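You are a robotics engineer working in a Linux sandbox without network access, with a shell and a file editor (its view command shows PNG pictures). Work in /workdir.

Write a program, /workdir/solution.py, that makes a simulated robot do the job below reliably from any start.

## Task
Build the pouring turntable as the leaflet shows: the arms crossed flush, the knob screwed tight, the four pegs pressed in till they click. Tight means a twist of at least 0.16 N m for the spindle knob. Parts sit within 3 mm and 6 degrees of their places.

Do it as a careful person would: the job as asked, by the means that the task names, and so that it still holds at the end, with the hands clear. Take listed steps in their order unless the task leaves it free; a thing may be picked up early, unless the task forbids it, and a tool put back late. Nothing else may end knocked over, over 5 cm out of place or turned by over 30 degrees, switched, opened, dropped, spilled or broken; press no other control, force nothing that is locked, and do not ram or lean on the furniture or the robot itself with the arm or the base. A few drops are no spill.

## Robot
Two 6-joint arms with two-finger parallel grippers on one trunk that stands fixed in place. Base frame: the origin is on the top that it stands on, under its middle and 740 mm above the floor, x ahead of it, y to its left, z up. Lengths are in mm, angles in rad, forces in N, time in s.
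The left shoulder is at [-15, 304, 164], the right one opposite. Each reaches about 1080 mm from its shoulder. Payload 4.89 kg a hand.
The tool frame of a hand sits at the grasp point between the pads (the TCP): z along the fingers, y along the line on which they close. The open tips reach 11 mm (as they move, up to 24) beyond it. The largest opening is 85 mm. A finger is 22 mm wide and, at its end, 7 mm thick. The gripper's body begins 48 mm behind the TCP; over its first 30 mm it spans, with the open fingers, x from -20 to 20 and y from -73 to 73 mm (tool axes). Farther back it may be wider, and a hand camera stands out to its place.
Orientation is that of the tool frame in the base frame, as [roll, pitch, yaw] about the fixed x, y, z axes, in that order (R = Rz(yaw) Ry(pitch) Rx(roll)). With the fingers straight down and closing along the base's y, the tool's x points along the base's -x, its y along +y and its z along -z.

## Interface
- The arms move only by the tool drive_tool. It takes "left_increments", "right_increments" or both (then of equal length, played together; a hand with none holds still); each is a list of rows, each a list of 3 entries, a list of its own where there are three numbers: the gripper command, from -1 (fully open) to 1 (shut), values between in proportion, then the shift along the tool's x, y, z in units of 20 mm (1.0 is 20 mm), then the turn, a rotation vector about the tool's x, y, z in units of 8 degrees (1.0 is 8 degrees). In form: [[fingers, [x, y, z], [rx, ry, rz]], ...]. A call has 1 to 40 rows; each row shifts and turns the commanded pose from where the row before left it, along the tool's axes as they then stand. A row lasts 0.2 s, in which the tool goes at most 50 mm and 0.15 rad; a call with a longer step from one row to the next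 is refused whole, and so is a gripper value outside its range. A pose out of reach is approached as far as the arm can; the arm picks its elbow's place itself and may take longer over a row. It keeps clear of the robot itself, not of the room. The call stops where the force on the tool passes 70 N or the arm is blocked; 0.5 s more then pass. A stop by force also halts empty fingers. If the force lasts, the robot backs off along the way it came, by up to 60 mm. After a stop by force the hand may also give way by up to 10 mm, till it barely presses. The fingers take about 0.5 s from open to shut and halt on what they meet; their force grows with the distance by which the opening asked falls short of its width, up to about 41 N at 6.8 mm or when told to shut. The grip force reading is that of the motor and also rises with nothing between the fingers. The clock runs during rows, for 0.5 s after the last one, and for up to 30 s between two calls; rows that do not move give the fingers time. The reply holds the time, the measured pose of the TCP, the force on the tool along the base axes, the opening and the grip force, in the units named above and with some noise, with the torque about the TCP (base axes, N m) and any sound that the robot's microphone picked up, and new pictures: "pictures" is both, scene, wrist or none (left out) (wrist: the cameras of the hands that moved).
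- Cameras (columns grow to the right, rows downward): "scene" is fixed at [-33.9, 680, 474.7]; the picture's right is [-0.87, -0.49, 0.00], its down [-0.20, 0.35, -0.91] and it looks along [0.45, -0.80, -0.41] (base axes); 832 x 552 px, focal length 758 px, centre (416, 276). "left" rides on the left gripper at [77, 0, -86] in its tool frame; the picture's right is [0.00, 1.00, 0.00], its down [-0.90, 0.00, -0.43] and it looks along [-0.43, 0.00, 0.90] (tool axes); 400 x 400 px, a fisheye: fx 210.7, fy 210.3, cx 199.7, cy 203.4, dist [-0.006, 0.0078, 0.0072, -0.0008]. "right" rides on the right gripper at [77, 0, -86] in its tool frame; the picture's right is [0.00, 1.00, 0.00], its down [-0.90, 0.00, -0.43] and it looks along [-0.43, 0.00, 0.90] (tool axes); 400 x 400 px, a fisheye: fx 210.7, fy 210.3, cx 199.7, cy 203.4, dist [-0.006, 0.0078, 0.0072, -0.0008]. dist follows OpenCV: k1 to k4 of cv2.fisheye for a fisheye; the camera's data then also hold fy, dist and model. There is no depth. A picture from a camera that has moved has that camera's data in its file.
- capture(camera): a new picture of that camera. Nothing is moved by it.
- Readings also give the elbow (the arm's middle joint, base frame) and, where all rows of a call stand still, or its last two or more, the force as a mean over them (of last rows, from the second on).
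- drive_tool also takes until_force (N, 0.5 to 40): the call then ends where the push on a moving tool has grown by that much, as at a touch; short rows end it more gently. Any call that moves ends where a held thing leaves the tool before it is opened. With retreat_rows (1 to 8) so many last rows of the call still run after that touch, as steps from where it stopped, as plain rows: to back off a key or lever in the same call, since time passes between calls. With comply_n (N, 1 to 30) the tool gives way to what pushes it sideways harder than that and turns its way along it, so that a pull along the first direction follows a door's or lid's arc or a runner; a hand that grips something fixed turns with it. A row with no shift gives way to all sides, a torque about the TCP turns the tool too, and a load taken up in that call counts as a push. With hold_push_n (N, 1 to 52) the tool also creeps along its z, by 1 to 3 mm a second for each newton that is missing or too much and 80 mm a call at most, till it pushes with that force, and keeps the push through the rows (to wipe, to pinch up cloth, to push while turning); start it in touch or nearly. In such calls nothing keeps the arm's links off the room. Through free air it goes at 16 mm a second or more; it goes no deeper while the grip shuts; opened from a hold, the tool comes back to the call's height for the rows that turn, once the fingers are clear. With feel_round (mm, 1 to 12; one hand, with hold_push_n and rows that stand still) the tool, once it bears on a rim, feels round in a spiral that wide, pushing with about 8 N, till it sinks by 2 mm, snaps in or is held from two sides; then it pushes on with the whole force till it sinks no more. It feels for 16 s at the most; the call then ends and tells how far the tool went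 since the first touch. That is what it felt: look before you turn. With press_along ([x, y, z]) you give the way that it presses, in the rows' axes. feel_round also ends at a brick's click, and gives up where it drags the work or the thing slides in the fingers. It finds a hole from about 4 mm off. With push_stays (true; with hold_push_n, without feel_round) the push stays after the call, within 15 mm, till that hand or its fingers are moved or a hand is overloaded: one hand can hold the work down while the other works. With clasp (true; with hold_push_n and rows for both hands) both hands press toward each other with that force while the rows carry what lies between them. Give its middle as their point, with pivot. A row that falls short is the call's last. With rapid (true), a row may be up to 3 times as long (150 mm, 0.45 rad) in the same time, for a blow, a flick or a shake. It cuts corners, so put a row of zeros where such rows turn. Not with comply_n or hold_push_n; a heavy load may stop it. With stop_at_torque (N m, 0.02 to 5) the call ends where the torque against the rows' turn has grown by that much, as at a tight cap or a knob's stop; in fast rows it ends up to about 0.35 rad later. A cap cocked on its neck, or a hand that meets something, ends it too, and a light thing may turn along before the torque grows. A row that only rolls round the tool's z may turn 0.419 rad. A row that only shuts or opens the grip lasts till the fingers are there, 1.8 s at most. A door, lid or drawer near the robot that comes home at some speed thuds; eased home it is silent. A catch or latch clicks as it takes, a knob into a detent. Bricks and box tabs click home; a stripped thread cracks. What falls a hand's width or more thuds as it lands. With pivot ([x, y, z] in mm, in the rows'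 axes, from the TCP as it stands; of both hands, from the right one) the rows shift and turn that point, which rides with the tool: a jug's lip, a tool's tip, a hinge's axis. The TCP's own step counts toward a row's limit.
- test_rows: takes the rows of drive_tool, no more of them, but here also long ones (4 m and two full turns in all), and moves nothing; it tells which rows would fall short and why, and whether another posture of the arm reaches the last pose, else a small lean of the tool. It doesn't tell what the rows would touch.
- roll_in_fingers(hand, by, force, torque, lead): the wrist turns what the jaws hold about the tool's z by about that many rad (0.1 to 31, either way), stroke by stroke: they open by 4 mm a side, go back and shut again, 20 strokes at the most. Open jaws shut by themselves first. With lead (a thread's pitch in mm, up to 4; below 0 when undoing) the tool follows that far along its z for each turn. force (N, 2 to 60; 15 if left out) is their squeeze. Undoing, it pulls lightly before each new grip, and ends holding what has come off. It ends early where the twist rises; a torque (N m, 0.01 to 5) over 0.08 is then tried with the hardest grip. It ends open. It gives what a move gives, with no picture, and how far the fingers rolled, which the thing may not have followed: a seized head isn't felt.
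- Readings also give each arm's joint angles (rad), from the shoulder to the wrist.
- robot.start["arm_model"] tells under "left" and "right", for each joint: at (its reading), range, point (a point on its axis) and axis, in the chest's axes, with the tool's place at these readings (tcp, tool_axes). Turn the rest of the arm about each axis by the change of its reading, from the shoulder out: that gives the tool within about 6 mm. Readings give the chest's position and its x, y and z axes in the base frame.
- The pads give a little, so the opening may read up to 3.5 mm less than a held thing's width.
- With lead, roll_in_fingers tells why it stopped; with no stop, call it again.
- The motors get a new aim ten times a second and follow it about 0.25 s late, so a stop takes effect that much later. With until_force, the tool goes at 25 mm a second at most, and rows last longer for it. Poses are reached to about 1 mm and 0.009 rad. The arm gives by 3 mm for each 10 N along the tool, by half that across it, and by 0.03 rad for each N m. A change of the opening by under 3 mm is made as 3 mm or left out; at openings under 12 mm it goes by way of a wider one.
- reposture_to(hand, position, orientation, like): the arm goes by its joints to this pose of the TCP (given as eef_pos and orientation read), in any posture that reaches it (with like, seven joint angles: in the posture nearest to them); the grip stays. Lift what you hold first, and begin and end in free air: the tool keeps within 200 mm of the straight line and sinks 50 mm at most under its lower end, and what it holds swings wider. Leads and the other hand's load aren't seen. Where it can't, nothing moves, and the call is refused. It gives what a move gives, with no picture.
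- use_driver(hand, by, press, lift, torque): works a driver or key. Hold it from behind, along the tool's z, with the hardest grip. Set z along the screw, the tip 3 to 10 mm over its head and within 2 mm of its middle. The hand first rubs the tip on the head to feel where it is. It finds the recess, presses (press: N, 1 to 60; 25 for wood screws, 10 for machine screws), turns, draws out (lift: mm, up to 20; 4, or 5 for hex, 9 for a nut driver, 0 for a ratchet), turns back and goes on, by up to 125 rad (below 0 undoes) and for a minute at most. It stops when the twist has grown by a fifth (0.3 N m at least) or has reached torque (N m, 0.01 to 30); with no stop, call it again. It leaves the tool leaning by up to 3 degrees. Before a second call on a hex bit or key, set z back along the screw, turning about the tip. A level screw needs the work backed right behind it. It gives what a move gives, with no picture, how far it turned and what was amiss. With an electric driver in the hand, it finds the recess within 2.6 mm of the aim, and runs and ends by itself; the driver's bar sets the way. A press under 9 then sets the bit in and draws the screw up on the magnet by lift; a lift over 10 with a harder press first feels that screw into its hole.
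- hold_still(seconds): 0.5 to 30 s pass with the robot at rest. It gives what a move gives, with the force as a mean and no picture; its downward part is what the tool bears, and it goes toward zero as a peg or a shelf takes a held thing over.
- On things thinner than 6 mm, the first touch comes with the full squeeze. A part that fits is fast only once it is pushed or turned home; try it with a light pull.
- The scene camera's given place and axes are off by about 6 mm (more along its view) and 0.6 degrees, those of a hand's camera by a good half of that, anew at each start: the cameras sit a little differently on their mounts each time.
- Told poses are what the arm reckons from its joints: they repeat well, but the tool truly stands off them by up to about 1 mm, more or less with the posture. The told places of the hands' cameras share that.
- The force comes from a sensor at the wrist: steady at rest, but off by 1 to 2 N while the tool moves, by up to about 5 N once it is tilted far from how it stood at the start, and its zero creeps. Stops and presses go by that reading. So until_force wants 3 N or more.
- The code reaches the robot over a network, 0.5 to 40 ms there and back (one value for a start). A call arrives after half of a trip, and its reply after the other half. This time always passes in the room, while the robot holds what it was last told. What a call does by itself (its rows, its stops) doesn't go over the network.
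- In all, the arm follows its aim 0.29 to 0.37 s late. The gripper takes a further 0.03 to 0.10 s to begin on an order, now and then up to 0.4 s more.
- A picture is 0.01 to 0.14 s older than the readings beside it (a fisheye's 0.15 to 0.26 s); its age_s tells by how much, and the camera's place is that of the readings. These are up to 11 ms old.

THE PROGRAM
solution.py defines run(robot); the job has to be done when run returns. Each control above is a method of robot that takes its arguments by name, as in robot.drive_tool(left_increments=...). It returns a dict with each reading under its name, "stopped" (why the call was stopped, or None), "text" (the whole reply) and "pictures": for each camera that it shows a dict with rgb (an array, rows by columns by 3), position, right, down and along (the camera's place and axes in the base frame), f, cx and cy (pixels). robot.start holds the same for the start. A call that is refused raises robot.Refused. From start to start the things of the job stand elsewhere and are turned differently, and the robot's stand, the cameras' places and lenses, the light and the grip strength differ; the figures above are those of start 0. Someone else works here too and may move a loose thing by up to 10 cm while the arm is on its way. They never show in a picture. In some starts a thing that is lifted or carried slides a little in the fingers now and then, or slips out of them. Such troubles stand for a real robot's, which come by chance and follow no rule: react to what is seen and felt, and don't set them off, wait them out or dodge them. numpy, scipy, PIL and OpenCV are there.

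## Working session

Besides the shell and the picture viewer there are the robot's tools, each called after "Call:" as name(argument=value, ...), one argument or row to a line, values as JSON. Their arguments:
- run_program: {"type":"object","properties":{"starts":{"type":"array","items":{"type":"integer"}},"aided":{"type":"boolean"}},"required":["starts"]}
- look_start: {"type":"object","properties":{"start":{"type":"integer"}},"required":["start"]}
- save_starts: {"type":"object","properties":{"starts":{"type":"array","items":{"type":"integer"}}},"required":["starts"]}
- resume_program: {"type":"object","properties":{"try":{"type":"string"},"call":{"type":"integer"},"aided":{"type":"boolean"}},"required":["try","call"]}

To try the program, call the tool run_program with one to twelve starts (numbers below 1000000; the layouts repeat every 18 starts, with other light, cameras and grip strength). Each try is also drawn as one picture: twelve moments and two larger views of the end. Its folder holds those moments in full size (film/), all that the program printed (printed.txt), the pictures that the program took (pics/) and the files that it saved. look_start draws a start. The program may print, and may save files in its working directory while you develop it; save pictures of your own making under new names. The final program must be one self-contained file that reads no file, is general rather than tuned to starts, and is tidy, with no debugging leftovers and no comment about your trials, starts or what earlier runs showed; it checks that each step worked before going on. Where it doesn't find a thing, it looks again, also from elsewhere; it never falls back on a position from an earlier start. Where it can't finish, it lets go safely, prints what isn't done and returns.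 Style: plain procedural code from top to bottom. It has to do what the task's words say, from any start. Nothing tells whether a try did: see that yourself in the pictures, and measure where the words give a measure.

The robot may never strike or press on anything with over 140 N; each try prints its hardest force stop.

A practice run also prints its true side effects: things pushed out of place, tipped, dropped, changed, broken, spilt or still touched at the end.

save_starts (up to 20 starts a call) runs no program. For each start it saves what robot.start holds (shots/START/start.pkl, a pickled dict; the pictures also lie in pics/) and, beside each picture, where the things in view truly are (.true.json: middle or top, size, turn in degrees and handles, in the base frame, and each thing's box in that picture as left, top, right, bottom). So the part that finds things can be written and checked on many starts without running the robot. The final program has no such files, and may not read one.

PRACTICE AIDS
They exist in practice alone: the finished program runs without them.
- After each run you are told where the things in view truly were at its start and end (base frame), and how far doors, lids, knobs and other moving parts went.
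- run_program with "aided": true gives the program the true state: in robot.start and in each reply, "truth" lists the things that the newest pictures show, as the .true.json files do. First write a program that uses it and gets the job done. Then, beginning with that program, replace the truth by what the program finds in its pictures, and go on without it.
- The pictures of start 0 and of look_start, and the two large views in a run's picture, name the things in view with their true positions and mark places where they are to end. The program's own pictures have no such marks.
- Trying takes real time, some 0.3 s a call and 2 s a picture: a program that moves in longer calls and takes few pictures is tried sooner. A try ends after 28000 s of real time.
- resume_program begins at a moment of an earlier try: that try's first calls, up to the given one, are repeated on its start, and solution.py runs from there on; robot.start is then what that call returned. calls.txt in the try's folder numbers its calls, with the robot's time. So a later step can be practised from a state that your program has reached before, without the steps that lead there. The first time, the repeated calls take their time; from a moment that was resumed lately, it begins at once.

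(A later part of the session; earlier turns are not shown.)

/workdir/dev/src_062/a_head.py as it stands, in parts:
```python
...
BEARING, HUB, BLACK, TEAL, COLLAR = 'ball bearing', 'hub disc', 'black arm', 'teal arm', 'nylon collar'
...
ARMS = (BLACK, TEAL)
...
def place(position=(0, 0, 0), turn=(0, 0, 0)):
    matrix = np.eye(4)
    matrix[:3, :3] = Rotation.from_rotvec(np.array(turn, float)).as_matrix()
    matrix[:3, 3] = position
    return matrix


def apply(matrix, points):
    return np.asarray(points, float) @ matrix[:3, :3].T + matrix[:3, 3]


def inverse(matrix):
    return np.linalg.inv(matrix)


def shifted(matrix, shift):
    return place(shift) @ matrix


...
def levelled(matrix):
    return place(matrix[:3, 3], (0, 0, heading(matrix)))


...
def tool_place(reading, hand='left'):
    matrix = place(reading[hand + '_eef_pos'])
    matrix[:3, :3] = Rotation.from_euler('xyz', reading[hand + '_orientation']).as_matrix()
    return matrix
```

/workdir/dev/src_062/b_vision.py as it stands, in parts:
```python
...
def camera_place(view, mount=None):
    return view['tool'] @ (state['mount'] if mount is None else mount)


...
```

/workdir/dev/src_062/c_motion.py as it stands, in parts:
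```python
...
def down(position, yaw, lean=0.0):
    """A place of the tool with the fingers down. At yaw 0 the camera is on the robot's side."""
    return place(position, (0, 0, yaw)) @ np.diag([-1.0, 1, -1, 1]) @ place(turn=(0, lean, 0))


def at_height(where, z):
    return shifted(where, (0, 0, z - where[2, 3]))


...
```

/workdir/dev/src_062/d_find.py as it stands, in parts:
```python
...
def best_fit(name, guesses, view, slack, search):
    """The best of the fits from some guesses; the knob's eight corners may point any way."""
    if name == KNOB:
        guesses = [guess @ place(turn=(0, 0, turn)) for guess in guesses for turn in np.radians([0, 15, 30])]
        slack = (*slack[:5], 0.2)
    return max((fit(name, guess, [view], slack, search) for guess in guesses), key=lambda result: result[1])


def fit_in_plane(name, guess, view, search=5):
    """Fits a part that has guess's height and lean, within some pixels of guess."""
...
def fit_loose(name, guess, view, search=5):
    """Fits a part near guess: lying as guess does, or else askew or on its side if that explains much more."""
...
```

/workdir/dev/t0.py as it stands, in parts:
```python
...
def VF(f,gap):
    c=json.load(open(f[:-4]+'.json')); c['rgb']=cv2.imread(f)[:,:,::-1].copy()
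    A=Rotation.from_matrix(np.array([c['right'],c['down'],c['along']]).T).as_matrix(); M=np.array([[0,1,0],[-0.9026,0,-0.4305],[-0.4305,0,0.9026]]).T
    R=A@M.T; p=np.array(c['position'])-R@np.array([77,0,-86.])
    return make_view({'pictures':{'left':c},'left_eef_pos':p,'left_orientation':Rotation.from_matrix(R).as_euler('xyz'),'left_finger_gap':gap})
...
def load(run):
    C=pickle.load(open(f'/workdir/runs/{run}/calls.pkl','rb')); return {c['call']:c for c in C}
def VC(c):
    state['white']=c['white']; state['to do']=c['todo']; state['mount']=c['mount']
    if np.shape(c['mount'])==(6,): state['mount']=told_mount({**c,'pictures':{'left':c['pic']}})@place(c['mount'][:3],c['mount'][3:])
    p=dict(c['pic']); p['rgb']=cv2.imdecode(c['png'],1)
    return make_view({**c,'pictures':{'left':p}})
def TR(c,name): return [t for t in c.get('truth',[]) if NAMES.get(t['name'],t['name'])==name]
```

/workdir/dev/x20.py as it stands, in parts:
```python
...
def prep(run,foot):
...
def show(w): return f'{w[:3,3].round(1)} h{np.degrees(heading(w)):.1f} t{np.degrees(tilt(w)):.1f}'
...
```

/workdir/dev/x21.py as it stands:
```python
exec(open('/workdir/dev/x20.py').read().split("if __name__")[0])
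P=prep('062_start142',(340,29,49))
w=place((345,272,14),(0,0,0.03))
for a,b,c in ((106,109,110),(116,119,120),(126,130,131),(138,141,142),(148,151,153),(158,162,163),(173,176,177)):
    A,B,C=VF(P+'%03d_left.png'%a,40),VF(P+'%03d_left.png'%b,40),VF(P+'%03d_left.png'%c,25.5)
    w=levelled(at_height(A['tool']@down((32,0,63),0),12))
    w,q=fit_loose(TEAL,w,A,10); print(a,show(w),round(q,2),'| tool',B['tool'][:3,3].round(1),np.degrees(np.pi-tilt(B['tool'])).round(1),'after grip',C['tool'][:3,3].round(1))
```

View /workdir/dev/o.png

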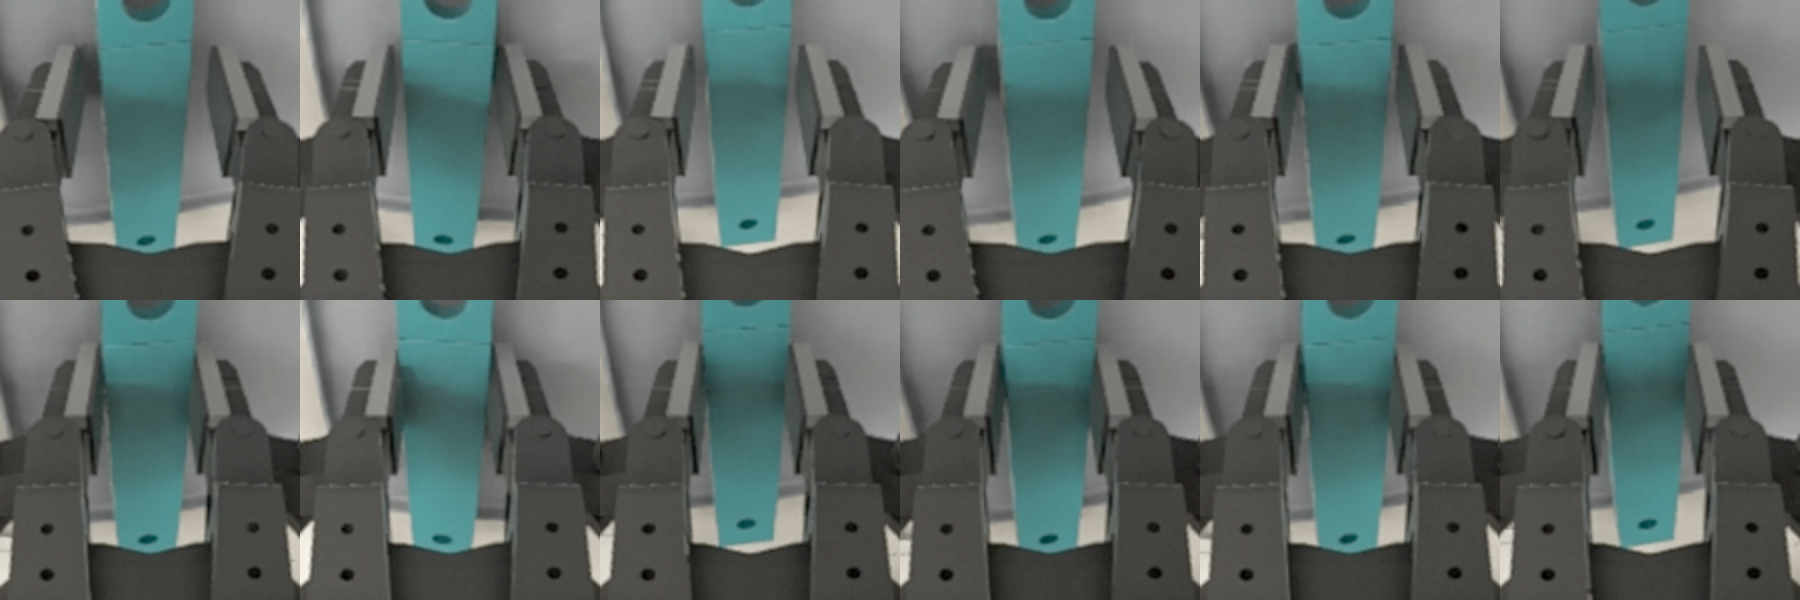

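```bash
cd /workdir && sed -i 's/((106,109,110)/((105,109,110)/' dev/x21.py && python3 dev/x21.py
```

```text
0.1464747863808259 [ 77.97  -1.5  -89.84]
105 [360.  274.   15.5] h1.9 t9.5 0.99 | tool [390.6 272.2  34. ] 9.6 after grip [390.8 271.9  34.9]
116 [360.  272.9  15.4] h1.8 t7.1 0.97 | tool [391.2 275.9  34.6] 7.1 after grip [391.2 275.9  34.9]
126 [359.8 273.6  15.5] h1.9 t9.6 0.99 | tool [390.4 270.5  43.2] 8.2 after grip [390.4 270.5  43.4]
138 [361.2 272.6  15.4] h-0.7 t6.9 0.97 | tool [392.6 270.7  34.5] 10.5 after grip [392.4 270.7  34.7]
148 [361.1 275.   15.6] h-0.3 t9.8 0.97 | tool [392.5 272.   34.8] 9.8 after grip [392.5 272.   34.9]
158 [360.9 275.9  15.9] h-0.3 t11.2 0.97 | tool [391.9 271.   43.1] 11.2 after grip [392.  271.1  43.3]
173 [330.  270.2  12. ] h3.0 t0.0 0.93 | tool [362.6 272.2  30. ] 0.5 after grip [362.5 272.1  30.1]
```

```bash
cd /workdir && cat > dev/x22.py <<'E'
exec(open('/workdir/dev/x20.py').read().split("if __name__")[0])
cases=[]
for f in sorted(glob.glob('/workdir/runs/0[3-6]*/calls.pkl')):
    run=f.split('/')[-2]
    try: C=load(run)
    except Exception: continue
    for k,c in C.items():
        if 'png' not in c or not c['todo'] or c['todo'][0] not in ARMS or c.get('mount') is None or 'left_eef_pos' not in c: continue
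        for t in TR(c,c['todo'][0]):
            tl=min(t['tilt'],abs(180-t['tilt']))
            loc=apply(inverse(tool_place(c)),t['centre'])
            if 1<=tl<80 and t['centre'][2]<40 and c['left_finger_gap']>31 and 50<loc[2]<75 and abs(loc[1])<15: cases.append((run,k,c,t))
print(len(cases))
pickle.dump(cases,open('/workdir/dev/askew.pkl','wb'))
for run,k,c,t in cases: print(run,k,c['todo'][0],t['centre'],t['tilt'])
E
python3 dev/x22.py | cut -c1-100 | head -50
```

```text
57
032_start45 76 black arm [272.0, 178.0, 26.0] 14
032_start45 162 teal arm [258.0, 101.0, 14.0] 147
032_start45 169 teal arm [258.0, 101.0, 14.0] 147
032_start45 176 teal arm [258.0, 101.0, 14.0] 147
032_start45 183 teal arm [258.0, 101.0, 14.0] 147
032_start45 243 teal arm [263.0, 102.0, 15.0] 136
032_start45 250 teal arm [263.0, 102.0, 15.0] 137
032_start45 257 teal arm [263.0, 102.0, 15.0] 137
032_start45 264 teal arm [263.0, 102.0, 15.0] 137
032_start45 271 teal arm [263.0, 102.0, 15.0] 137
032_start45 366 teal arm [289.0, 102.0, 14.0] 39
032_start45 375 teal arm [289.0, 102.0, 15.0] 40
032_start45 384 teal arm [289.0, 101.0, 15.0] 41
032_start45 393 teal arm [289.0, 101.0, 15.0] 42
032_start45 402 teal arm [289.0, 101.0, 15.0] 43
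032_start45 412 teal arm [289.0, 101.0, 15.0] 44
032_start45 415 teal arm [289.0, 101.0, 15.0] 44
032_start45 424 teal arm [289.0, 101.0, 15.0] 42
032_start45 433 teal arm [290.0, 101.0, 15.0] 43
032_start45 440 teal arm [290.0, 101.0, 15.0] 43
032_start48 126 black arm [330.0, 277.0, 16.0] 2
032_start51 39 black arm [311.0, 183.0, 15.0] 19
032_start51 110 black arm [322.0, 311.0, 14.0] 33
032_start51 119 black arm [322.0, 311.0, 14.0] 32
032_start51 156 black arm [322.0, 310.0, 14.0] 31
032_start51 165 black arm [322.0, 310.0, 14.0] 31
032_start51 174 black arm [322.0, 310.0, 14.0] 31
032_start51 183 black arm [322.0, 311.0, 14.0] 31
032_start51 192 black arm [322.0, 310.0, 14.0] 31
032_start51 201 black arm [322.0, 310.0, 14.0] 30
032_start51 210 black arm [322.0, 310.0, 14.0] 31
032_start51 219 black arm [322.0, 310.0, 13.0] 30
032_start51 228 black arm [322.0, 310.0, 14.0] 31
032_start51 237 black arm [322.0, 311.0, 14.0] 31
036_start51 3 black arm [311.0, 183.0, 15.0] 19
037_start45 3 teal arm [258.0, 101.0, 14.0] 147
037_start45 11 teal arm [258.0, 101.0, 14.0] 147
040_start49 147 black arm [315.0, 159.0, 20.0] 7
041_start58 4 black arm [262.0, 161.0, 15.0] 43
041_start58 10 black arm [262.0, 161.0, 15.0] 43
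041_start58 13 black arm [262.0, 161.0, 15.0] 43
041_start58 19 black arm [262.0, 161.0, 15.0] 43
041_start58 25 black arm [262.0, 161.0, 15.0] 43
041_start58 28 black arm [262.0, 161.0, 15.0] 43
041_start58 34 black arm [262.0, 161.0, 15.0] 43
041_start58 37 black arm [262.0, 161.0, 15.0] 43
041_start58 43 black arm [262.0, 161.0, 15.0] 43
041_start58 46 black arm [262.0, 161.0, 15.0] 43
041_start58 52 black arm [262.0, 161.0, 15.0] 43
```

```bash
cd /workdir && cat > dev/x23.py <<'E'
exec(open('/workdir/dev/x20.py').read().split("if __name__")[0])
def roll(w): return np.degrees(np.arcsin(w[2,1]))
def both(name,w0,A):
    w,q=fit_loose(name,w0,A,10)
    level=levelled(fit_in_plane(name,w0,A,10)[0]); ray=camera_place(A)[:3,3]-level[:3,3]
    g=[shifted(level,ray*rise/ray[2])@place(turn=(0,p,0)) for rise in (0,8,20) for p in (-0.08,0.08)]
    p,qp=best_fit(name,g,A,(5,5,6,0,0.05,0.06),10)
    return f'{show(w)} roll {roll(w):.0f} q{q:.2f} | pitched {show(p)} q{qp:.2f}'
P=prep('062_start142',(340,29,49))
for a in (105,116,126,138,148,158):
    A=VF(P+'%03d_left.png'%a,40)
    print(a,both(TEAL,levelled(at_height(A['tool']@down((32,0,63),0),12)),A))
seen=set()
for run,k,c,t in pickle.load(open('/workdir/dev/askew.pkl','rb')):
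    key=(run,t['tilt']//6)
    if key in seen: continue
    seen.add(key); A=VC(c)
    print(run,k,t['centre'],t['tilt'],both(c['todo'][0],levelled(at_height(A['tool']@down((32,0,63),0),12)),A))
E
python3 dev/x23.py
```

```text
0.1464747863808259 [ 77.97  -1.5  -89.84]
105 [360.  274.   15.5] h1.9 t9.5 roll 9 q0.99 | pitched [360.  272.8  15.3] h2.0 t2.1 q0.98
116 [360.  272.9  15.4] h1.8 t7.1 roll -7 q0.97 | pitched [359.9 273.7  15.3] h1.7 t2.1 q0.98
126 [359.8 273.6  15.5] h1.9 t9.6 roll 9 q0.99 | pitched [359.9 272.5  15.2] h2.0 t2.1 q0.97
138 [361.2 272.6  15.4] h-0.7 t6.9 roll -7 q0.97 | pitched [361.1 273.4  15.3] h-0.7 t2.1 q0.96
148 [361.1 275.   15.6] h-0.3 t9.8 roll 10 q0.97 | pitched [361.1 273.8  15.3] h-0.3 t2.0 q0.97
158 [360.9 275.9  15.9] h-0.3 t11.2 roll 11 q0.97 | pitched [360.8 274.5  15.5] h-0.3 t2.1 q0.96
032_start45 76 [272.0, 178.0, 26.0] 14 [282.2 170.1  12. ] h-3.9 t0.0 roll 0 q0.23 | pitched [269.1 179.1  31. ] h-4.6 t3.0 q0.34
032_start45 162 [258.0, 101.0, 14.0] 147 [256.9 100.5  12.9] h4.4 t32.3 roll -32 q0.87 | pitched [253.1 100.7  26.4] h4.4 t1.4 q0.68
032_start45 243 [263.0, 102.0, 15.0] 136 [262.1 107.4  20.3] h-12.8 t88.6 roll -88 q0.73 | pitched [368.9  78.3  27.7] h-12.3 t3.0 q0.54
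032_start45 366 [289.0, 102.0, 14.0] 39 [289.  101.7  14.2] h8.3 t39.2 roll -39 q1.00 | pitched [280.2 101.   26.4] h8.3 t0.6 q0.60
032_start45 393 [289.0, 101.0, 15.0] 42 [288.9 100.6  14.5] h7.7 t43.0 roll -43 q0.99 | pitched [284.9 100.4  24.7] h7.7 t0.3 q0.61
032_start48 126 [330.0, 277.0, 16.0] 2 [329.5 277.3  15.2] h-12.1 t1.8 roll 0 q0.81 | pitched [330.6 277.1  16.1] h-12.1 t0.8 q0.80
032_start51 39 [311.0, 183.0, 15.0] 19 [310.7 183.   14.3] h-0.9 t18.5 roll 18 q0.88 | pitched [304.2 183.8  32.1] h-0.3 t4.8 q0.56
032_start51 110 [322.0, 311.0, 14.0] 33 [321.1 311.2  12.9] h2.0 t33.1 roll 33 q0.97 | pitched [317.6 311.3  25.9] h2.0 t1.0 q0.54
036_start51 3 [311.0, 183.0, 15.0] 19 [310.6 182.8  14.5] h-1.0 t17.8 roll 18 q0.91 | pitched [308.1 182.5  21.8] h-1.2 t3.7 q0.52
037_start45 3 [258.0, 101.0, 14.0] 147 [257.1 100.5  13.1] h4.4 t32.8 roll -33 q0.87 | pitched [252.6 100.7  25.3] h4.3 t0.4 q0.66
040_start49 147 [315.0, 159.0, 20.0] 7 [314.9 159.2  19.8] h-51.6 t7.0 roll 5 q0.86 | pitched [314.4 158.7  19.7] h-51.5 t4.7 q0.80
041_start58 4 [262.0, 161.0, 15.0] 43 [261.5 161.6  14.1] h6.1 t44.5 roll -44 q0.93 | pitched [259.3 161.5  25.6] h6.1 t1.6 q0.55
042_start58 3 [262.0, 161.0, 15.0] 43 [261.5 161.5  14.1] h6.1 t45.2 roll -45 q0.92 | pitched [259.7 161.3  24.6] h6.1 t1.2 q0.58
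042_start58 21 [262.0, 162.0, 14.0] 39 [146.2 151.9  12. ] h5.7 t0.0 roll 0 q0.44 | pitched [155.9 151.3  32. ] h6.1 t4.0 q0.51
046_start58 73 [373.0, 256.0, 16.0] 2 [371.8 257.4  15.8] h12.1 t9.8 roll 10 q0.94 | pitched [372.  256.1  15.6] h12.2 t1.9 q0.91
049_start101 3 [356.0, 334.0, 16.0] 178 [478.  301.6  12. ] h-15.0 t0.0 roll 0 q0.32 | pitched [465.9 305.9  20.5] h-14.4 t1.6 q0.42
```

```bash
cd /workdir && wc -l src/*.py && cat src/a_head.py && cat src/e_steps.py
```

```text
  148 src/a_head.py
  308 src/b_vision.py
  135 src/c_motion.py
  161 src/d_find.py
  517 src/e_steps.py
 1269 total
"""Builds the pouring turntable with the left hand, guided by that hand's camera.

The right hand keeps out of the way, and helps only to turn over an arm that lies wrong way up.
A place is a 4 x 4 matrix in the base frame, in mm. A part's own frame lies at the middle of its
bounding box, with z up as the part sits in the finished turntable and x along an arm.
"""
import itertools

import cv2
import numpy as np
from scipy.optimize import least_squares
from scipy.spatial.transform import Rotation

BEARING, HUB, BLACK, TEAL, COLLAR = 'ball bearing', 'hub disc', 'black arm', 'teal arm', 'nylon collar'
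FOOT, KNOB, PEG = 'foot', 'knob', 'peg'
ARMS = (BLACK, TEAL)

# The kit. Sizes are along x, y, z; a seat is the height of a part's middle in the turntable.
SIZE = {FOOT: (170, 170, 98), BEARING: (32, 32, 12), HUB: (56, 56, 16), BLACK: (260, 26, 16),
        TEAL: (260, 26, 16), COLLAR: (28, 28, 10), KNOB: (38, 38, 25), PEG: (18, 18, 34)}
SEAT = {BEARING: 40, HUB: 54, BLACK: 70, TEAL: 70, COLLAR: 83, KNOB: 101, PEG: 84}
SPINDLE_TOP = 98
ARM_TOP = 78
PEG_CIRCLE = 112
PEG_HEAD = 5.6
NOTCH = 26.9
TRAY_FLOOR = 4
RACK_FLOOR = 7
THREAD_PITCH = 1.25
LEAST_TURNS = 4
KNOB_TORQUE = 0.22

# Round bodies as (radius, z) of their rims, and the circles that show on a part as (x, radius, z).
RIMS = {FOOT: [(84.85, -49), (84.85, -37.6), (83.8, -36.6)], BEARING: [(16, -6), (16, 6)],
        HUB: [(28, -8), (28, 8)], COLLAR: [(14, -5), (14, 5)], KNOB: [(18.8, 0), (18.8, 10.5)],
        PEG: [(8.85, -5.8), (8.85, 14), (7.9, 16), (5.7, 17)]}
CIRCLES = {BEARING: [(0, 16, 6), (0, 13.35, 6), (0, 8.95, 6), (0, 6.15, 6)], HUB: [(0, 6.15, 8)],
           COLLAR: [(0, 14, 5), (0, 6.2, 5)],
           BLACK: [(-PEG_CIRCLE, 4.15, 8), (0, 6.15, 8), (PEG_CIRCLE, 4.15, 8)]}

# The teal arm has the black one's shape, with the notch below.
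TURNED_OVER = np.array([1, -1, -1])

# Gripping: the TCP's height over a part's middle, and how far from its middle an arm is taken.
GRIP_HEIGHT = {BEARING: 19.5, HUB: 14.5, BLACK: 18, TEAL: 18, COLLAR: 20.5, KNOB: 22.5, PEG: 23}
ARM_GRIP = 32

# How much higher an arm is taken where a rim is in the fingers' way, and how far the hand may lean with it.
SHALLOW_GRIP = 9
MOST_LEAN = np.radians(25)

# A lying peg: the TCP's height over its head, and the hand's lean as it takes the peg to stand it up.
LYING_GRIP = 17.5
RAISING_LEAN = np.radians(-20)

# Within these distances of the spindle, the hand has to face the cross, and the cross has to be turned away.
NEAR_CROSS = 200
UNDER_CROSS = 165

# Where the left hand holds out an arm for the right hand to turn over, and how steeply.
HANDOVER = (280, 200, 150)
HANDOVER_SLOPE = np.radians(40)

# The TCP's height for crossing the work, and for crossing the leaflet while staying under the shelf.
TRAVEL = 170
OVER_LEAFLET = 290

# A hand beyond this x and within this y may stand behind the leaflet's top edge.
LEAFLET_X = 570
LEAFLET_Y = 380

# How a peg leans outward, in degrees: as it enters its hole, and as it is pressed, since the arm then dips.
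PEG_LEAN = -14
PRESS_LEAN = 2.5

# The axes that the robot's arms swing about, and how far their wrists stand out sideways.
SWING_AXIS = {'left': np.array([60, 420]), 'right': np.array([60, -420])}
WRIST_OFFSET = 134

# The right arm's first joint when it is out of the way, and when it is about to help.
PARKED = -2.7
HELPING = 0.5

# Places of the hand (x, y, z, yaw) from which its camera covers the table.
LOOKOUTS = [(330, 0, 240, 0), (320, 270, 200, 0), (290, -300, 200, -np.pi / 2), (290, -120, 200, -np.pi / 2),
            (400, -200, 200, -np.pi / 2), (230, 60, 220, -np.pi / 2), (330, 170, 200, -np.pi / 2),
            (330, -420, 200, -np.pi / 2)]

# Where the hand ends, clear of the work.
REST = (330, 330, 220)

state = {}


class Unfinished(Exception):
    """A step can't be done."""


# ---------------------------------------------------------------- geometry

def place(position=(0, 0, 0), turn=(0, 0, 0)):
    matrix = np.eye(4)
    matrix[:3, :3] = Rotation.from_rotvec(np.array(turn, float)).as_matrix()
    matrix[:3, 3] = position
    return matrix


def apply(matrix, points):
    return np.asarray(points, float) @ matrix[:3, :3].T + matrix[:3, 3]


def inverse(matrix):
    return np.linalg.inv(matrix)


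def shifted(matrix, shift):
    return place(shift) @ matrix


def heading(matrix):
    return np.arctan2(matrix[1, 0], matrix[0, 0])


def levelled(matrix):
    return place(matrix[:3, 3], (0, 0, heading(matrix)))


def tilt(matrix):
    return np.arccos(np.clip(matrix[2, 2], -1, 1))


def lying(name, where):
    return name == PEG and tilt(where) > 1


def peg_head(where):
    return apply(where, (0, 0, PEG_HEAD))


def circle(x, radius, z, count):
    angle = np.arange(count) * 2 * np.pi / count
    return np.stack([x + radius * np.cos(angle), radius * np.sin(angle), np.full(count, float(z))], 1)


def tool_place(reading, hand='left'):
    matrix = place(reading[hand + '_eef_pos'])
    matrix[:3, :3] = Rotation.from_euler('xyz', reading[hand + '_orientation']).as_matrix()
    return matrix


# ---------------------------------------------------------------- picking up

def grip_at(name, where, yaw):
    """The tool's place for taking a part. The hand leans with an arm and has its middle under the camera."""
    if lying(name, where):
        return down(peg_head(where), yaw) @ place((0, 0, -LYING_GRIP))
    if name not in ARMS:
        return down(where[:3, 3], yaw) @ place((0, 0, -GRIP_HEIGHT[name]))
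    up = max((sign * where[:3, axis] for sign in (-1, 1) for axis in (1, 2)), key=lambda normal: normal[2])
    lean = np.cross((0, 0, 1), up)
    lean *= min(np.arccos(min(up[2], 1)), MOST_LEAN) / (np.linalg.norm(lean) + 1e-9)
    return place(where[:3, 3], lean) @ down((0, 0, 0), yaw) @ place((-ARM_GRIP, 0, -GRIP_HEIGHT[name]))


def finger_room(name, where, yaw):
    """How far each open finger would stay from the other loose parts."""
    fingers = apply(grip_at(name, where, yaw), [(0, side * (SIZE[name][1] / 2 + 13), 0) for side in (-1, 1)])
    room = np.full(2, 25.0)
    for other, places in state['loose'].items():
        for there in places:
            if distance(there, where) > 10:
                local = np.abs(apply(inverse(there), fingers)[:, :2])
                local[:, 0] = np.maximum(local[:, 0] - (SIZE[other][0] - SIZE[other][1]) / 2, 0)
                room = np.minimum(room, np.linalg.norm(local, axis=1) - SIZE[other][1] / 2 - 13)
    return room


def aligned(name, where, yaw):
    """The heading of the hand nearest to yaw that lies along an arm or a lying peg."""
    if name in ARMS or lying(name, where):
        return yaw + wrap(heading(where) + np.pi / 2 * (name == PEG) - yaw, np.pi)
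    return yaw


def turn_cross(cross):
    """Straddles the black arm with open fingers and turns the cross to a heading."""
    goals = [on_spindle(SEAT[BLACK], yaw) @ down((70, 0, 22), 0) for yaw in np.linspace(state['cross'], cross, 12)]
    move(way_to(shifted(goals[0], (0, 0, 30))), opening=SIZE[BLACK][1] + 14)
    if not move(goals[:1], step=8, rest=0, until_force=6)['stopped']:
        move([], opening=SIZE[BLACK][1] + 3, rest=2)
        move(goals, rest=3)
        state['cross'] = hand_yaw(tool())
    let_go(BLACK)


def make_room(where):
    """Turns the cross away from a part near it; gives the hand's best heading for taking that part."""
    x, y = where[:2, 3] - state['foot'][:2, 3]
    if TEAL in state['to do'] or np.hypot(x, y) > NEAR_CROSS:
        return -np.pi / 2
    cross = wrap(np.arctan2(y, x), np.pi / 2) - np.pi / 4
    if np.hypot(x, y) < UNDER_CROSS and abs(wrap(cross - state['cross'], np.pi / 2)) > 0.12:
        turn_cross(cross)
    return np.arctan2(-y, -x)


def choose_yaw(name, where, avoid):
    """A heading of the hand that reaches the part and leaves the fingers room."""
    best = 0 if name in ARMS else make_room(where)
    yaws = sorted((aligned(name, where, yaw) for yaw in best + np.radians(np.arange(-180, 180, 15))),
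                  key=lambda yaw: 6 * abs(wrap(yaw - best)) - min(*finger_room(name, where, yaw), 15))
    period = 2 * np.pi if name in ARMS or lying(name, where) else np.pi
    yaws = sorted(yaws, key=lambda yaw: sum(abs(wrap(yaw - bad, period)) < 0.5 for bad in avoid))
    for yaw in yaws:
        grip = grip_at(name, where, yaw)
        if reachable(way_to(shifted(grip, (0, 0, 45))) + [grip]):
            return yaw
    raise Unfinished(f'the {name} lies out of reach')


def gripping(name):
    narrowest = SIZE[name][2 if name in ARMS else 1]
    return state['opening'] == 0 and narrowest - 5.5 < state['reading']['left_finger_gap'] < SIZE[name][1] + 3.5


def in_tool(name, view, where):
    """A part's place in the tool's frame, with its x turned as near to the hand's heading as its shape allows."""
    held = inverse(view['tool']) @ where
    turn = heading(down((0, 0, 0), 0) @ held)
    return held @ place(turn=(0, 0, (wrap(turn, np.pi) if name in ARMS else 0) - turn))


def let_go(name):
    move([], opening=SIZE[name][1] + 14, rest=3)
    move([tool() @ place((0, 0, -20)), down((*tool()[:2, 3], 150), hand_yaw(tool()))], step=20, rest=0)


def draw_clear(where, yaw):
    """Spreads the fingers in the black arm's notch and draws it away from what lies close beside it."""
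    room = finger_room(BLACK, where, yaw)
    away = grip_at(BLACK, where, yaw)[:3, 1] * 15 * np.sign(room[1] - room[0])
    notch = down(where[:3, 3], wrap(yaw, np.pi) - np.pi / 2) @ place((0, 0, -finger_reach(0) - 2.5))
    move(way_to(shifted(notch, (0, 0, 20))), opening=0)
    if not move([notch], step=5, rest=0, until_force=6)['stopped']:
        move([], opening=NOTCH - 9, rest=3)
        move([shifted(tool(), away)], step=4, until_force=10)
        move([], opening=0, rest=3)
    move([shifted(tool(), (0, 0, 45))])


def reach_round(name, where, blocked):
    """Brings the open fingers down round a part; gives its place if they are ready to close on it.

    blocked lists the hand's headings at which something was in the way.
    """
    yaw = choose_yaw(name, where, blocked)
    upright = grip_at(name, where if lying(name, where) else levelled(where), yaw)
    state['taken at'].setdefault(name, upright)
    above = look(way_to(shifted(upright, (0, 0, 45))), opening=SIZE[name][1] + (7 if blocked else 14))
    where, quality = fit_loose(name, where, above, 10)
    if quality < 0.55 or coloured(above, name, where) < 0.15:
        return None
    if abs(aligned(name, where, yaw) - yaw) > 0.3:
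        state['loose'][name].insert(0, where)
        return None
    yaw = aligned(name, where, yaw)
    grip = grip_at(name, where, yaw)
    move([grip @ place((0, 0, -35))], rest=0)
    short = SHALLOW_GRIP if name in ARMS and len(blocked) > 1 else 0
    if move([grip @ place((0, 0, -short))], step=10, rest=0, until_force=8)['stopped']:
        blocked.append(yaw)
        move([tool() @ place((0, 0, -2))])
    near = look()
    fitting = fit_in_plane if quality > 0.9 else fit_loose
    where, quality = fitting(name, where, near, 3)
    raised = fit(name, where, [above, near], (3, 3, 3, 0, 0, 0), 0)[0]
    if abs(raised[2, 3] - where[2, 3]) > 2.5:
        where, quality = fit_in_plane(name, raised, near, 3)
    off = apply(inverse(tool()), grip_at(name, where, yaw)[:3, 3])
    centred = quality > 0.45 and np.linalg.norm(off[:2]) < 3
    if centred and off[2] < 2.5 + SHALLOW_GRIP * (len(blocked) > 1):
        return where
    move([tool() @ place((0, 0, -45))])
    if centred and name == BLACK and len(blocked) > 1 and min(finger_room(name, where, yaw)) < 0:
        draw_clear(where, yaw)
        blocked.clear()
    elif quality > 0.45:
        state['loose'][name].insert(0, where)
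    return None


def righting_turn(name, view, held):
    """How far a gripped arm has to be turned about its length to lie right way up."""
    upright = view['tool'] @ down(held[:3, 3], 0)
    on_side = view['gap'] < np.mean(SIZE[name][1:])
    right_way_up = notch_evidence(view, upright) * (1 if name == BLACK else -1)
    handicaps = {-np.pi / 2: 0, np.pi / 2: 0} if on_side else {0: 0, np.pi: right_way_up}
    return max(handicaps, key=lambda turn: fit_in_plane(name, upright @ place(turn=(-turn, 0, 0)), view, 2)[1]
               - handicaps[turn])


def turn_over(name, held, turn):
    """Has the right hand take a held arm by its end and turn it about its length; then sets it down."""
    move(way_to(down((*HANDOVER[:2], TRAVEL), np.pi / 2)) + [down(HANDOVER, np.pi / 2, HANDOVER_SLOPE)], step=25)
    end = tool() @ place(held[:3, 3] + (SIZE[name][0] / 2 - 11, 0, 0), (0, -np.pi / 2, 0))
    swing_right_arm(HELPING)
    move_right([end @ place((0, 0, -100)), end @ place((0, 0, -45))], opening=50, step=25)
    if gripping(name) and move_right([end], opening=50, step=8, rest=1) and move_right([], opening=0, rest=5):
        if state['reading']['right_finger_gap'] > SIZE[name][2] - 5:
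            move([], opening=56, rest=3)
            move_right([end @ place(turn=(0, 0, part)) for part in np.linspace(0, turn, 28)], opening=0, rest=2)
            move([], opening=0, rest=5)
    move_right([], opening=50, rest=4)
    move_right([tool_place(state['reading'], 'right') @ place((0, 0, -100))], opening=50, step=20)
    put_back(name)
    swing_right_arm(PARKED)


def stand_up(view, where):
    """Lays a gripped, lying peg where the black arm lay, takes it anew with a leaning hand and stands it up."""
    near_end = peg_head(where) + view['tool'][:3, 0] * (SIZE[PEG][2] / 2 - PEG_HEAD)
    head_first = likeness(PEG, sample(view['rgb'], project(view, near_end + circle(0, 1.5, 0, 8)))).mean() > 0.5
    floor = state['taken at'][BLACK][:3, 3] - (0, 0, GRIP_HEIGHT[BLACK] + SIZE[BLACK][2] / 2)
    head = floor + (0, 0, SIZE[PEG][1] / 2)
    laid = down(head, np.pi / 2 if head_first else -np.pi / 2) @ place((0, 0, -LYING_GRIP))
    move([at_height(tool(), TRAVEL)], step=5, rest=0, until_force=15)
    move(way_to(shifted(laid, (0, 0, 12))))
    if gripping(PEG):
        move([laid], step=3, rest=0, until_force=4)
    laid_down = gripping(PEG)
    let_go(PEG)
    if not laid_down:
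        return
    hold = place((3, 0, -LYING_GRIP - 3))
    grip = down(head, np.pi / 2, RAISING_LEAN) @ hold
    move(way_to(shifted(grip, (0, 0, 25))), opening=45)
    move([grip], step=5, rest=0, until_force=6)
    move([], opening=0, rest=5)
    standing = place(floor + (0, 0, SIZE[PEG][2] / 2))
    stood = down(peg_head(standing), np.pi / 2, RAISING_LEAN + np.pi / 2) @ hold
    move([shifted(grip, (0, 0, 40)), shifted(stood, (0, 0, 30)), shifted(stood, (0, 0, 6))], step=15, rest=2)
    move([shifted(stood, (0, 0, -2))], step=1, rest=0, until_force=3)
    move([], opening=45, rest=4)
    move([tool() @ place((0, 0, -40)), down((*floor[:2], TRAVEL), np.pi / 2)], step=20)
    state['loose'][PEG].insert(0, standing)
    state['last seen'][PEG] = floor[:2]


def pick_up(name):
    """Takes a part and lifts it a little; gives its place in the tool's frame.

    A part that lies askew, wrong way up or hemmed in is first laid properly where it came from.
    """
    blocked = []
    for _ in range(12):
        where = reach_round(name, find_part(name), blocked)
        if where is None:
            continue
        view = look(opening=0, rest=4)
        if not gripping(name) or view['gap'] > SIZE[name][1] + 1.2:
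            blocked.append(hand_yaw(tool()))
            let_go(name)
            continue
        if lying(name, where):
            stand_up(view, where)
            blocked.clear()
            continue
        fits = [fit_in_plane(name, where, view, search) for search in (4, 1)]
        held = in_tool(name, view, max(fits, key=lambda result: result[1])[0])
        turn = righting_turn(name, view, held) if name in ARMS else 0
        deep = held[2, 3] < GRIP_HEIGHT[name] + 4 or distance(tool(), state['taken at'][name]) < 15
        ready = deep and tilt(where) < 0.04 and not turn
        if ready:
            state['taken at'][name] = tool()
        move([shifted(tool(), (0, 0, 20))], step=8, rest=0)
        if ready and gripping(name):
            return held
        if turn and gripping(name):
            turn_over(name, held, turn)
        else:
            put_back(name)
        blocked.clear()
    raise Unfinished(f"the {name} can't be picked up")


def see_held(name, view, held):
    """The part's place in the tool's frame, and whether it shows well. An arm that slides also dips."""
    before = view['tool'] @ held
    guesses = [shifted(before, (0, 0, -slide)) @ place(turn=(0, np.radians(dip) * (name in ARMS), 0))
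               for slide, dip in ((0, 0), (2, -2), (4, -4), (6, -6), (-1.5, 3), (-3, 6))]
    where, quality = best_fit(name, guesses, view, (0.4, 0.4, 1.2, 0.003, 0.015, 0.01), 0)
    if quality < 0.6 or abs(where[2, 3] - before[2, 3]) < 1.3:
        where, quality = best_fit(name, [before], view, (1, 1, 0, 0, 0, 0.02), 0)
    return (in_tool(name, view, where) if quality > 0.5 else held), gripping(name) and quality > 0.5


def put_back(name):
    """Sets a held part down again where it was taken from; one that is stuck stays where it is."""
    if gripping(name) and not move([at_height(tool(), TRAVEL)], step=5, rest=0, until_force=15)['stopped']:
        move(way_to(shifted(state['taken at'][name], (0, 0, 30))))
        move([state['taken at'][name]], step=5, rest=0, until_force=4)
        state['last seen'][name] = tool()[:2, 3]
    let_go(name)


# ---------------------------------------------------------------- the spindle

def on_spindle(z, yaw):
    return place((*state['foot'][:2, 3], z), (0, 0, yaw))


def carrying(held, where):
    """The tool's place that brings a held part to where."""
    return where @ inverse(held)


def see_arm(name, view, yaw):
    """An arm's place on the spindle, looked for about a heading and then all round; None if it doesn't show."""
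    for span in (9, 90):
        guesses = [on_spindle(SEAT[name], yaw + turn) for turn in np.radians(np.arange(-span, span + 1, 3))]
        guesses = [guess for guess in guesses if coloured(view, name, guess) > 0.3]
        if guesses:
            where, quality = best_fit(name, guesses, view, (0.4, 0.4, 0.5, 0.005, 0.015, 0.06), 0)
            if quality > 0.45:
                return where
    return None


def hover_over_spindle(name, held, yaw):
    """Holds a part just over the spindle; gives its place in the tool's frame, or None if the grip is lost."""
    top = SPINDLE_TOP + SIZE[name][2] / 2
    for _ in range(3):
        view = look(way_to(carrying(held, on_spindle(top + 25, yaw))))
        held, well_held = see_held(name, view, held)
        if not well_held:
            return None
        if not see_foot(view):
            find_foot()
            continue
        black = see_arm(BLACK, view, state['cross']) if name == TEAL else None
        if black is not None:
            state['cross'] = heading(black)
            yaw += wrap(state['cross'] + np.pi / 2 - yaw, np.pi)
        held, well_held = see_held(name, look([carrying(held, on_spindle(top + 6, yaw))]), held)
        move([carrying(held, on_spindle(top + 2, yaw))])
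        return held if well_held else None
    raise Unfinished("the foot doesn't stay in sight")


def over_seat(name, held):
    return (tool() @ held)[2, 3] - SEAT[name]


def lower(name, held, force):
    """Lowers a held part toward its seat till it touches."""
    move([shifted(tool(), (0, 0, -4 - over_seat(name, held)))], step=2.5, rest=0, until_force=force)


def slide_down(name, held):
    """Works a part down the spindle, feeling round where it catches; gives its place in the tool's frame."""
    for attempt, force in enumerate((4, 7, 4, 4, 4)):
        if attempt > 1:
            move([], rest=3, hold_push_n=6, feel_round=3)
        lower(name, held, force)
        held = see_held(name, look(), held)[0]
        if over_seat(name, held) < 2 or not gripping(name):
            break
    return held


def shows_seated(name, yaw):
    """Looks whether a part lies at its seat; one that shows higher up the spindle is noted as loose."""
    view = look(way_to(down(on_spindle(150, 0)[:3, 3], yaw)))
    see_foot(view)
    guesses = [on_spindle(z, yaw) for z in np.arange(SEAT[name], SPINDLE_TOP + 14, 3)]
    where, quality = best_fit(name, guesses, view, (0.5, 0.5, 2, 0, 0, 0.06 * (name in ARMS)), 0)
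    if quality < 0.6 or coloured(view, name, where) < 0.3:
        return False
    if where[2, 3] > SEAT[name] + 2.5:
        state['loose'][name] = [where]
    return where[2, 3] <= SEAT[name] + 2.5


def thread_on(name):
    """Takes a ring or an arm and slides it down the spindle; tells whether it lies at its seat."""
    yaw = {BLACK: state['cross'], TEAL: state['cross'] + np.pi / 2}.get(name, -np.pi / 2)
    held = pick_up(name)
    for _ in range(3):
        held = hover_over_spindle(name, held, yaw)
        if held is None:
            break
        held = slide_down(name, held)
        if not gripping(name):
            break
        if over_seat(name, held) < 2:
            let_go(name)
            return True
        move([shifted(tool(), (0, 0, SPINDLE_TOP + 25 - SEAT[name] - over_seat(name, held)))], step=8)
    put_back(name)
    return shows_seated(name, yaw)


def screw_on_knob():
    """Takes the knob, sets it on the thread and screws it down; tells whether it is tight."""
    yaw = -np.pi / 4
    held = hover_over_spindle(KNOB, pick_up(KNOB), yaw)
    if held is None:
        put_back(KNOB)
        shows_seated(KNOB, yaw)
        return False
    lower(KNOB, held, 4)
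    turns = 0
    for _ in range(6):
        state['reading'] = state['robot'].roll_in_fingers(hand='left', by=12, lead=THREAD_PITCH, torque=KNOB_TORQUE)
        turns += state['reading']['fingers rolled'] / (2 * np.pi)
        tight = 'rose to the torque' in state['reading']['text']
        if tight:
            break
    let_go(KNOB)
    if not tight or (turns < LEAST_TURNS and not shows_seated(KNOB, yaw)):
        raise Unfinished("the knob doesn't screw down tight")
    return True


# ---------------------------------------------------------------- the pegs

def hole_place(arm, yaw):
    """The top of the arm's end hole toward a heading, with x pointing outward."""
    flip = np.pi * (abs(wrap(heading(arm) - yaw)) > np.pi / 2)
    top = arm @ place(turn=(0, 0, flip)) @ place((PEG_CIRCLE, 0, SIZE[BLACK][2] / 2))
    return place((*top[:2, 3], ARM_TOP), (0, 0, heading(top)))


def peg_over(hole, held, out, z, lean):
    """The tool's place with the peg's tip out and z from the hole, its top leaning outward."""
    peg = hole @ place((out, 0, z), (0, np.radians(lean), 0)) @ place((0, 0, SIZE[PEG][2] / 2))
    return carrying(held, peg)


def choose_twist(hole, held):
    """A turn of the hand about the peg with which the arm reaches the hole."""
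    for angle in np.radians([0, 25, -25, 50, -50]):
        twist = place(turn=(0, 0, angle))
        goals = [peg_over(hole, held @ twist, 0, z, lean) for z, lean in ((24, 0), (-7, PEG_LEAN), (-20, PRESS_LEAN))]
        if reachable(way_to(goals[0]) + goals[1:]):
            return twist
    raise Unfinished("a peg's hole is out of reach")


def tip_depth(held):
    return ARM_TOP - apply(tool() @ held, (0, 0, -SIZE[PEG][2] / 2))[2]


def force_in(frame):
    return frame[:3, :3].T @ state['reading']['left_force']


def enter_hole(hole, held):
    """Dips the leaning stem's edge into the hole, slides it to the wall and rights it."""
    move([peg_over(hole, held, 2.5, 6, PEG_LEAN)], step=8, rest=2)
    zero = force_in(hole)
    move([peg_over(hole, held, 2.5, -5, PEG_LEAN)], step=3, rest=0)
    for out in np.arange(1.2, -2.5, -0.7):
        move([peg_over(hole, held, out, -6.5, PEG_LEAN)], loaded=True, rest=2)
        if force_in(hole)[0] - zero[0] > 3.5:
            break
    move([peg_over(hole, held, out + 0.6 * share, -6.5 - 2.5 * share, PEG_LEAN + (PRESS_LEAN - PEG_LEAN) * share)
          for share in np.linspace(0, 1, 8)[1:]], loaded=True)
    move([peg_over(hole, held, out + 1, -18, PRESS_LEAN)], step=2, loaded=True, rest=0, until_force=4)
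    move([], rest=2)
    return tip_depth(held) - 0.45 * (force_in(hole)[2] - zero[2]) > 8.5


def press_home():
    """Presses the peg down step by step; tells whether it clicked."""
    for _ in range(12):
        reading = move([shifted(state['aim'], (0, 0, -2))], loaded=True, rest=2)
        if 'snap' in reading['text']:
            return True
        if reading['left_force'][2] > 24:
            break
    return False


def find_hole(quarter, view=None):
    """The hole at a quarter of the cross, brought up to date by a view if its arm shows there."""
    name, yaw = ARMS[quarter % 2], state['cross'] + quarter * np.pi / 2
    arm = None if view is None else see_arm(name, view, yaw)
    if arm is not None:
        state['cross'] += wrap(heading(arm) - yaw, np.pi)
    return hole_place(on_spindle(SEAT[name], yaw) if arm is None else arm, yaw)


def set_peg(quarter):
    """Takes a peg and presses it into the hole at a quarter of the cross; tells whether it clicked."""
    held = pick_up(PEG)
    for _ in range(8):
        expected = find_hole(quarter)
        twist = choose_twist(expected, held)
        view = look(way_to(peg_over(expected, held @ twist, 0, 24, 0)))
        held, well_held = see_held(PEG, view, held)
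        if not well_held:
            break
        if not see_foot(view):
            find_foot()
            continue
        hole = find_hole(quarter, view)
        if distance(hole, expected) > 15:
            continue
        if enter_hole(hole, held @ twist) and press_home():
            move([shifted(state['aim'], (0, 0, 16))], step=3, loaded=True)
            let_go(PEG)
            return True
        move([shifted(state['aim'], (0, 0, 30))], step=5, loaded=True, rest=0)
    put_back(PEG)
    return False


def check_pegs():
    """Looks from above whether all four pegs stand in their holes."""
    for yaw in (-np.pi / 2, 0, -np.pi / 2):
        view = look(way_to(down((*state['foot'][:2, 3], 220), yaw) @ place((-35, 0, 0))), opening=85)
        if not see_foot(view):
            find_foot()
        elif all(coloured(view, PEG, at_height(find_hole(quarter, view), SEAT[PEG])) > 0.5 for quarter in range(4)):
            return
    raise Unfinished('not all of the pegs show in their holes')


# ---------------------------------------------------------------- the job

def fit_part(name):
    """One go at the next part; tells whether it then sits in its place."""
    if name == PEG:
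        return set_peg(len(state['to do']) - 2)
    return screw_on_knob() if name == KNOB else thread_on(name)


def build():
    move(way_out('left'), step=15)
    move(way_to(down(LOOKOUTS[0][:3], 0)))
    move_right(way_out('right'), step=15)
    swing_right_arm(PARKED)
    calibrate_camera()
    while state['to do']:
        name = state['to do'][0]
        if not any(fit_part(name) for _ in range(6)):
            raise Unfinished(f"the {name} doesn't go into its place")
        state['to do'].pop(0)
    check_pegs()


def run(robot):
    order = [BEARING, HUB, BLACK, TEAL, COLLAR, KNOB, PEG, PEG, PEG, PEG]
    state.update({'robot': robot, 'reading': robot.start, 'opening': 85, 'white': None, 'cross': -np.pi / 4,
                  'to do': order, 'loose': {name: [] for name in order}, 'last seen': {}, 'taken at': {}})
    try:
        build()
    except (Unfinished, robot.Refused) as trouble:
        print(f'Not finished: {trouble}.')
        if state['to do']:
            print(f"Still to fit: {', '.join(state['to do'])}.")
        if state['to do'] and gripping(state['to do'][0]):
            put_back(state['to do'][0])
    move(way_to(down(REST, 0)))
```

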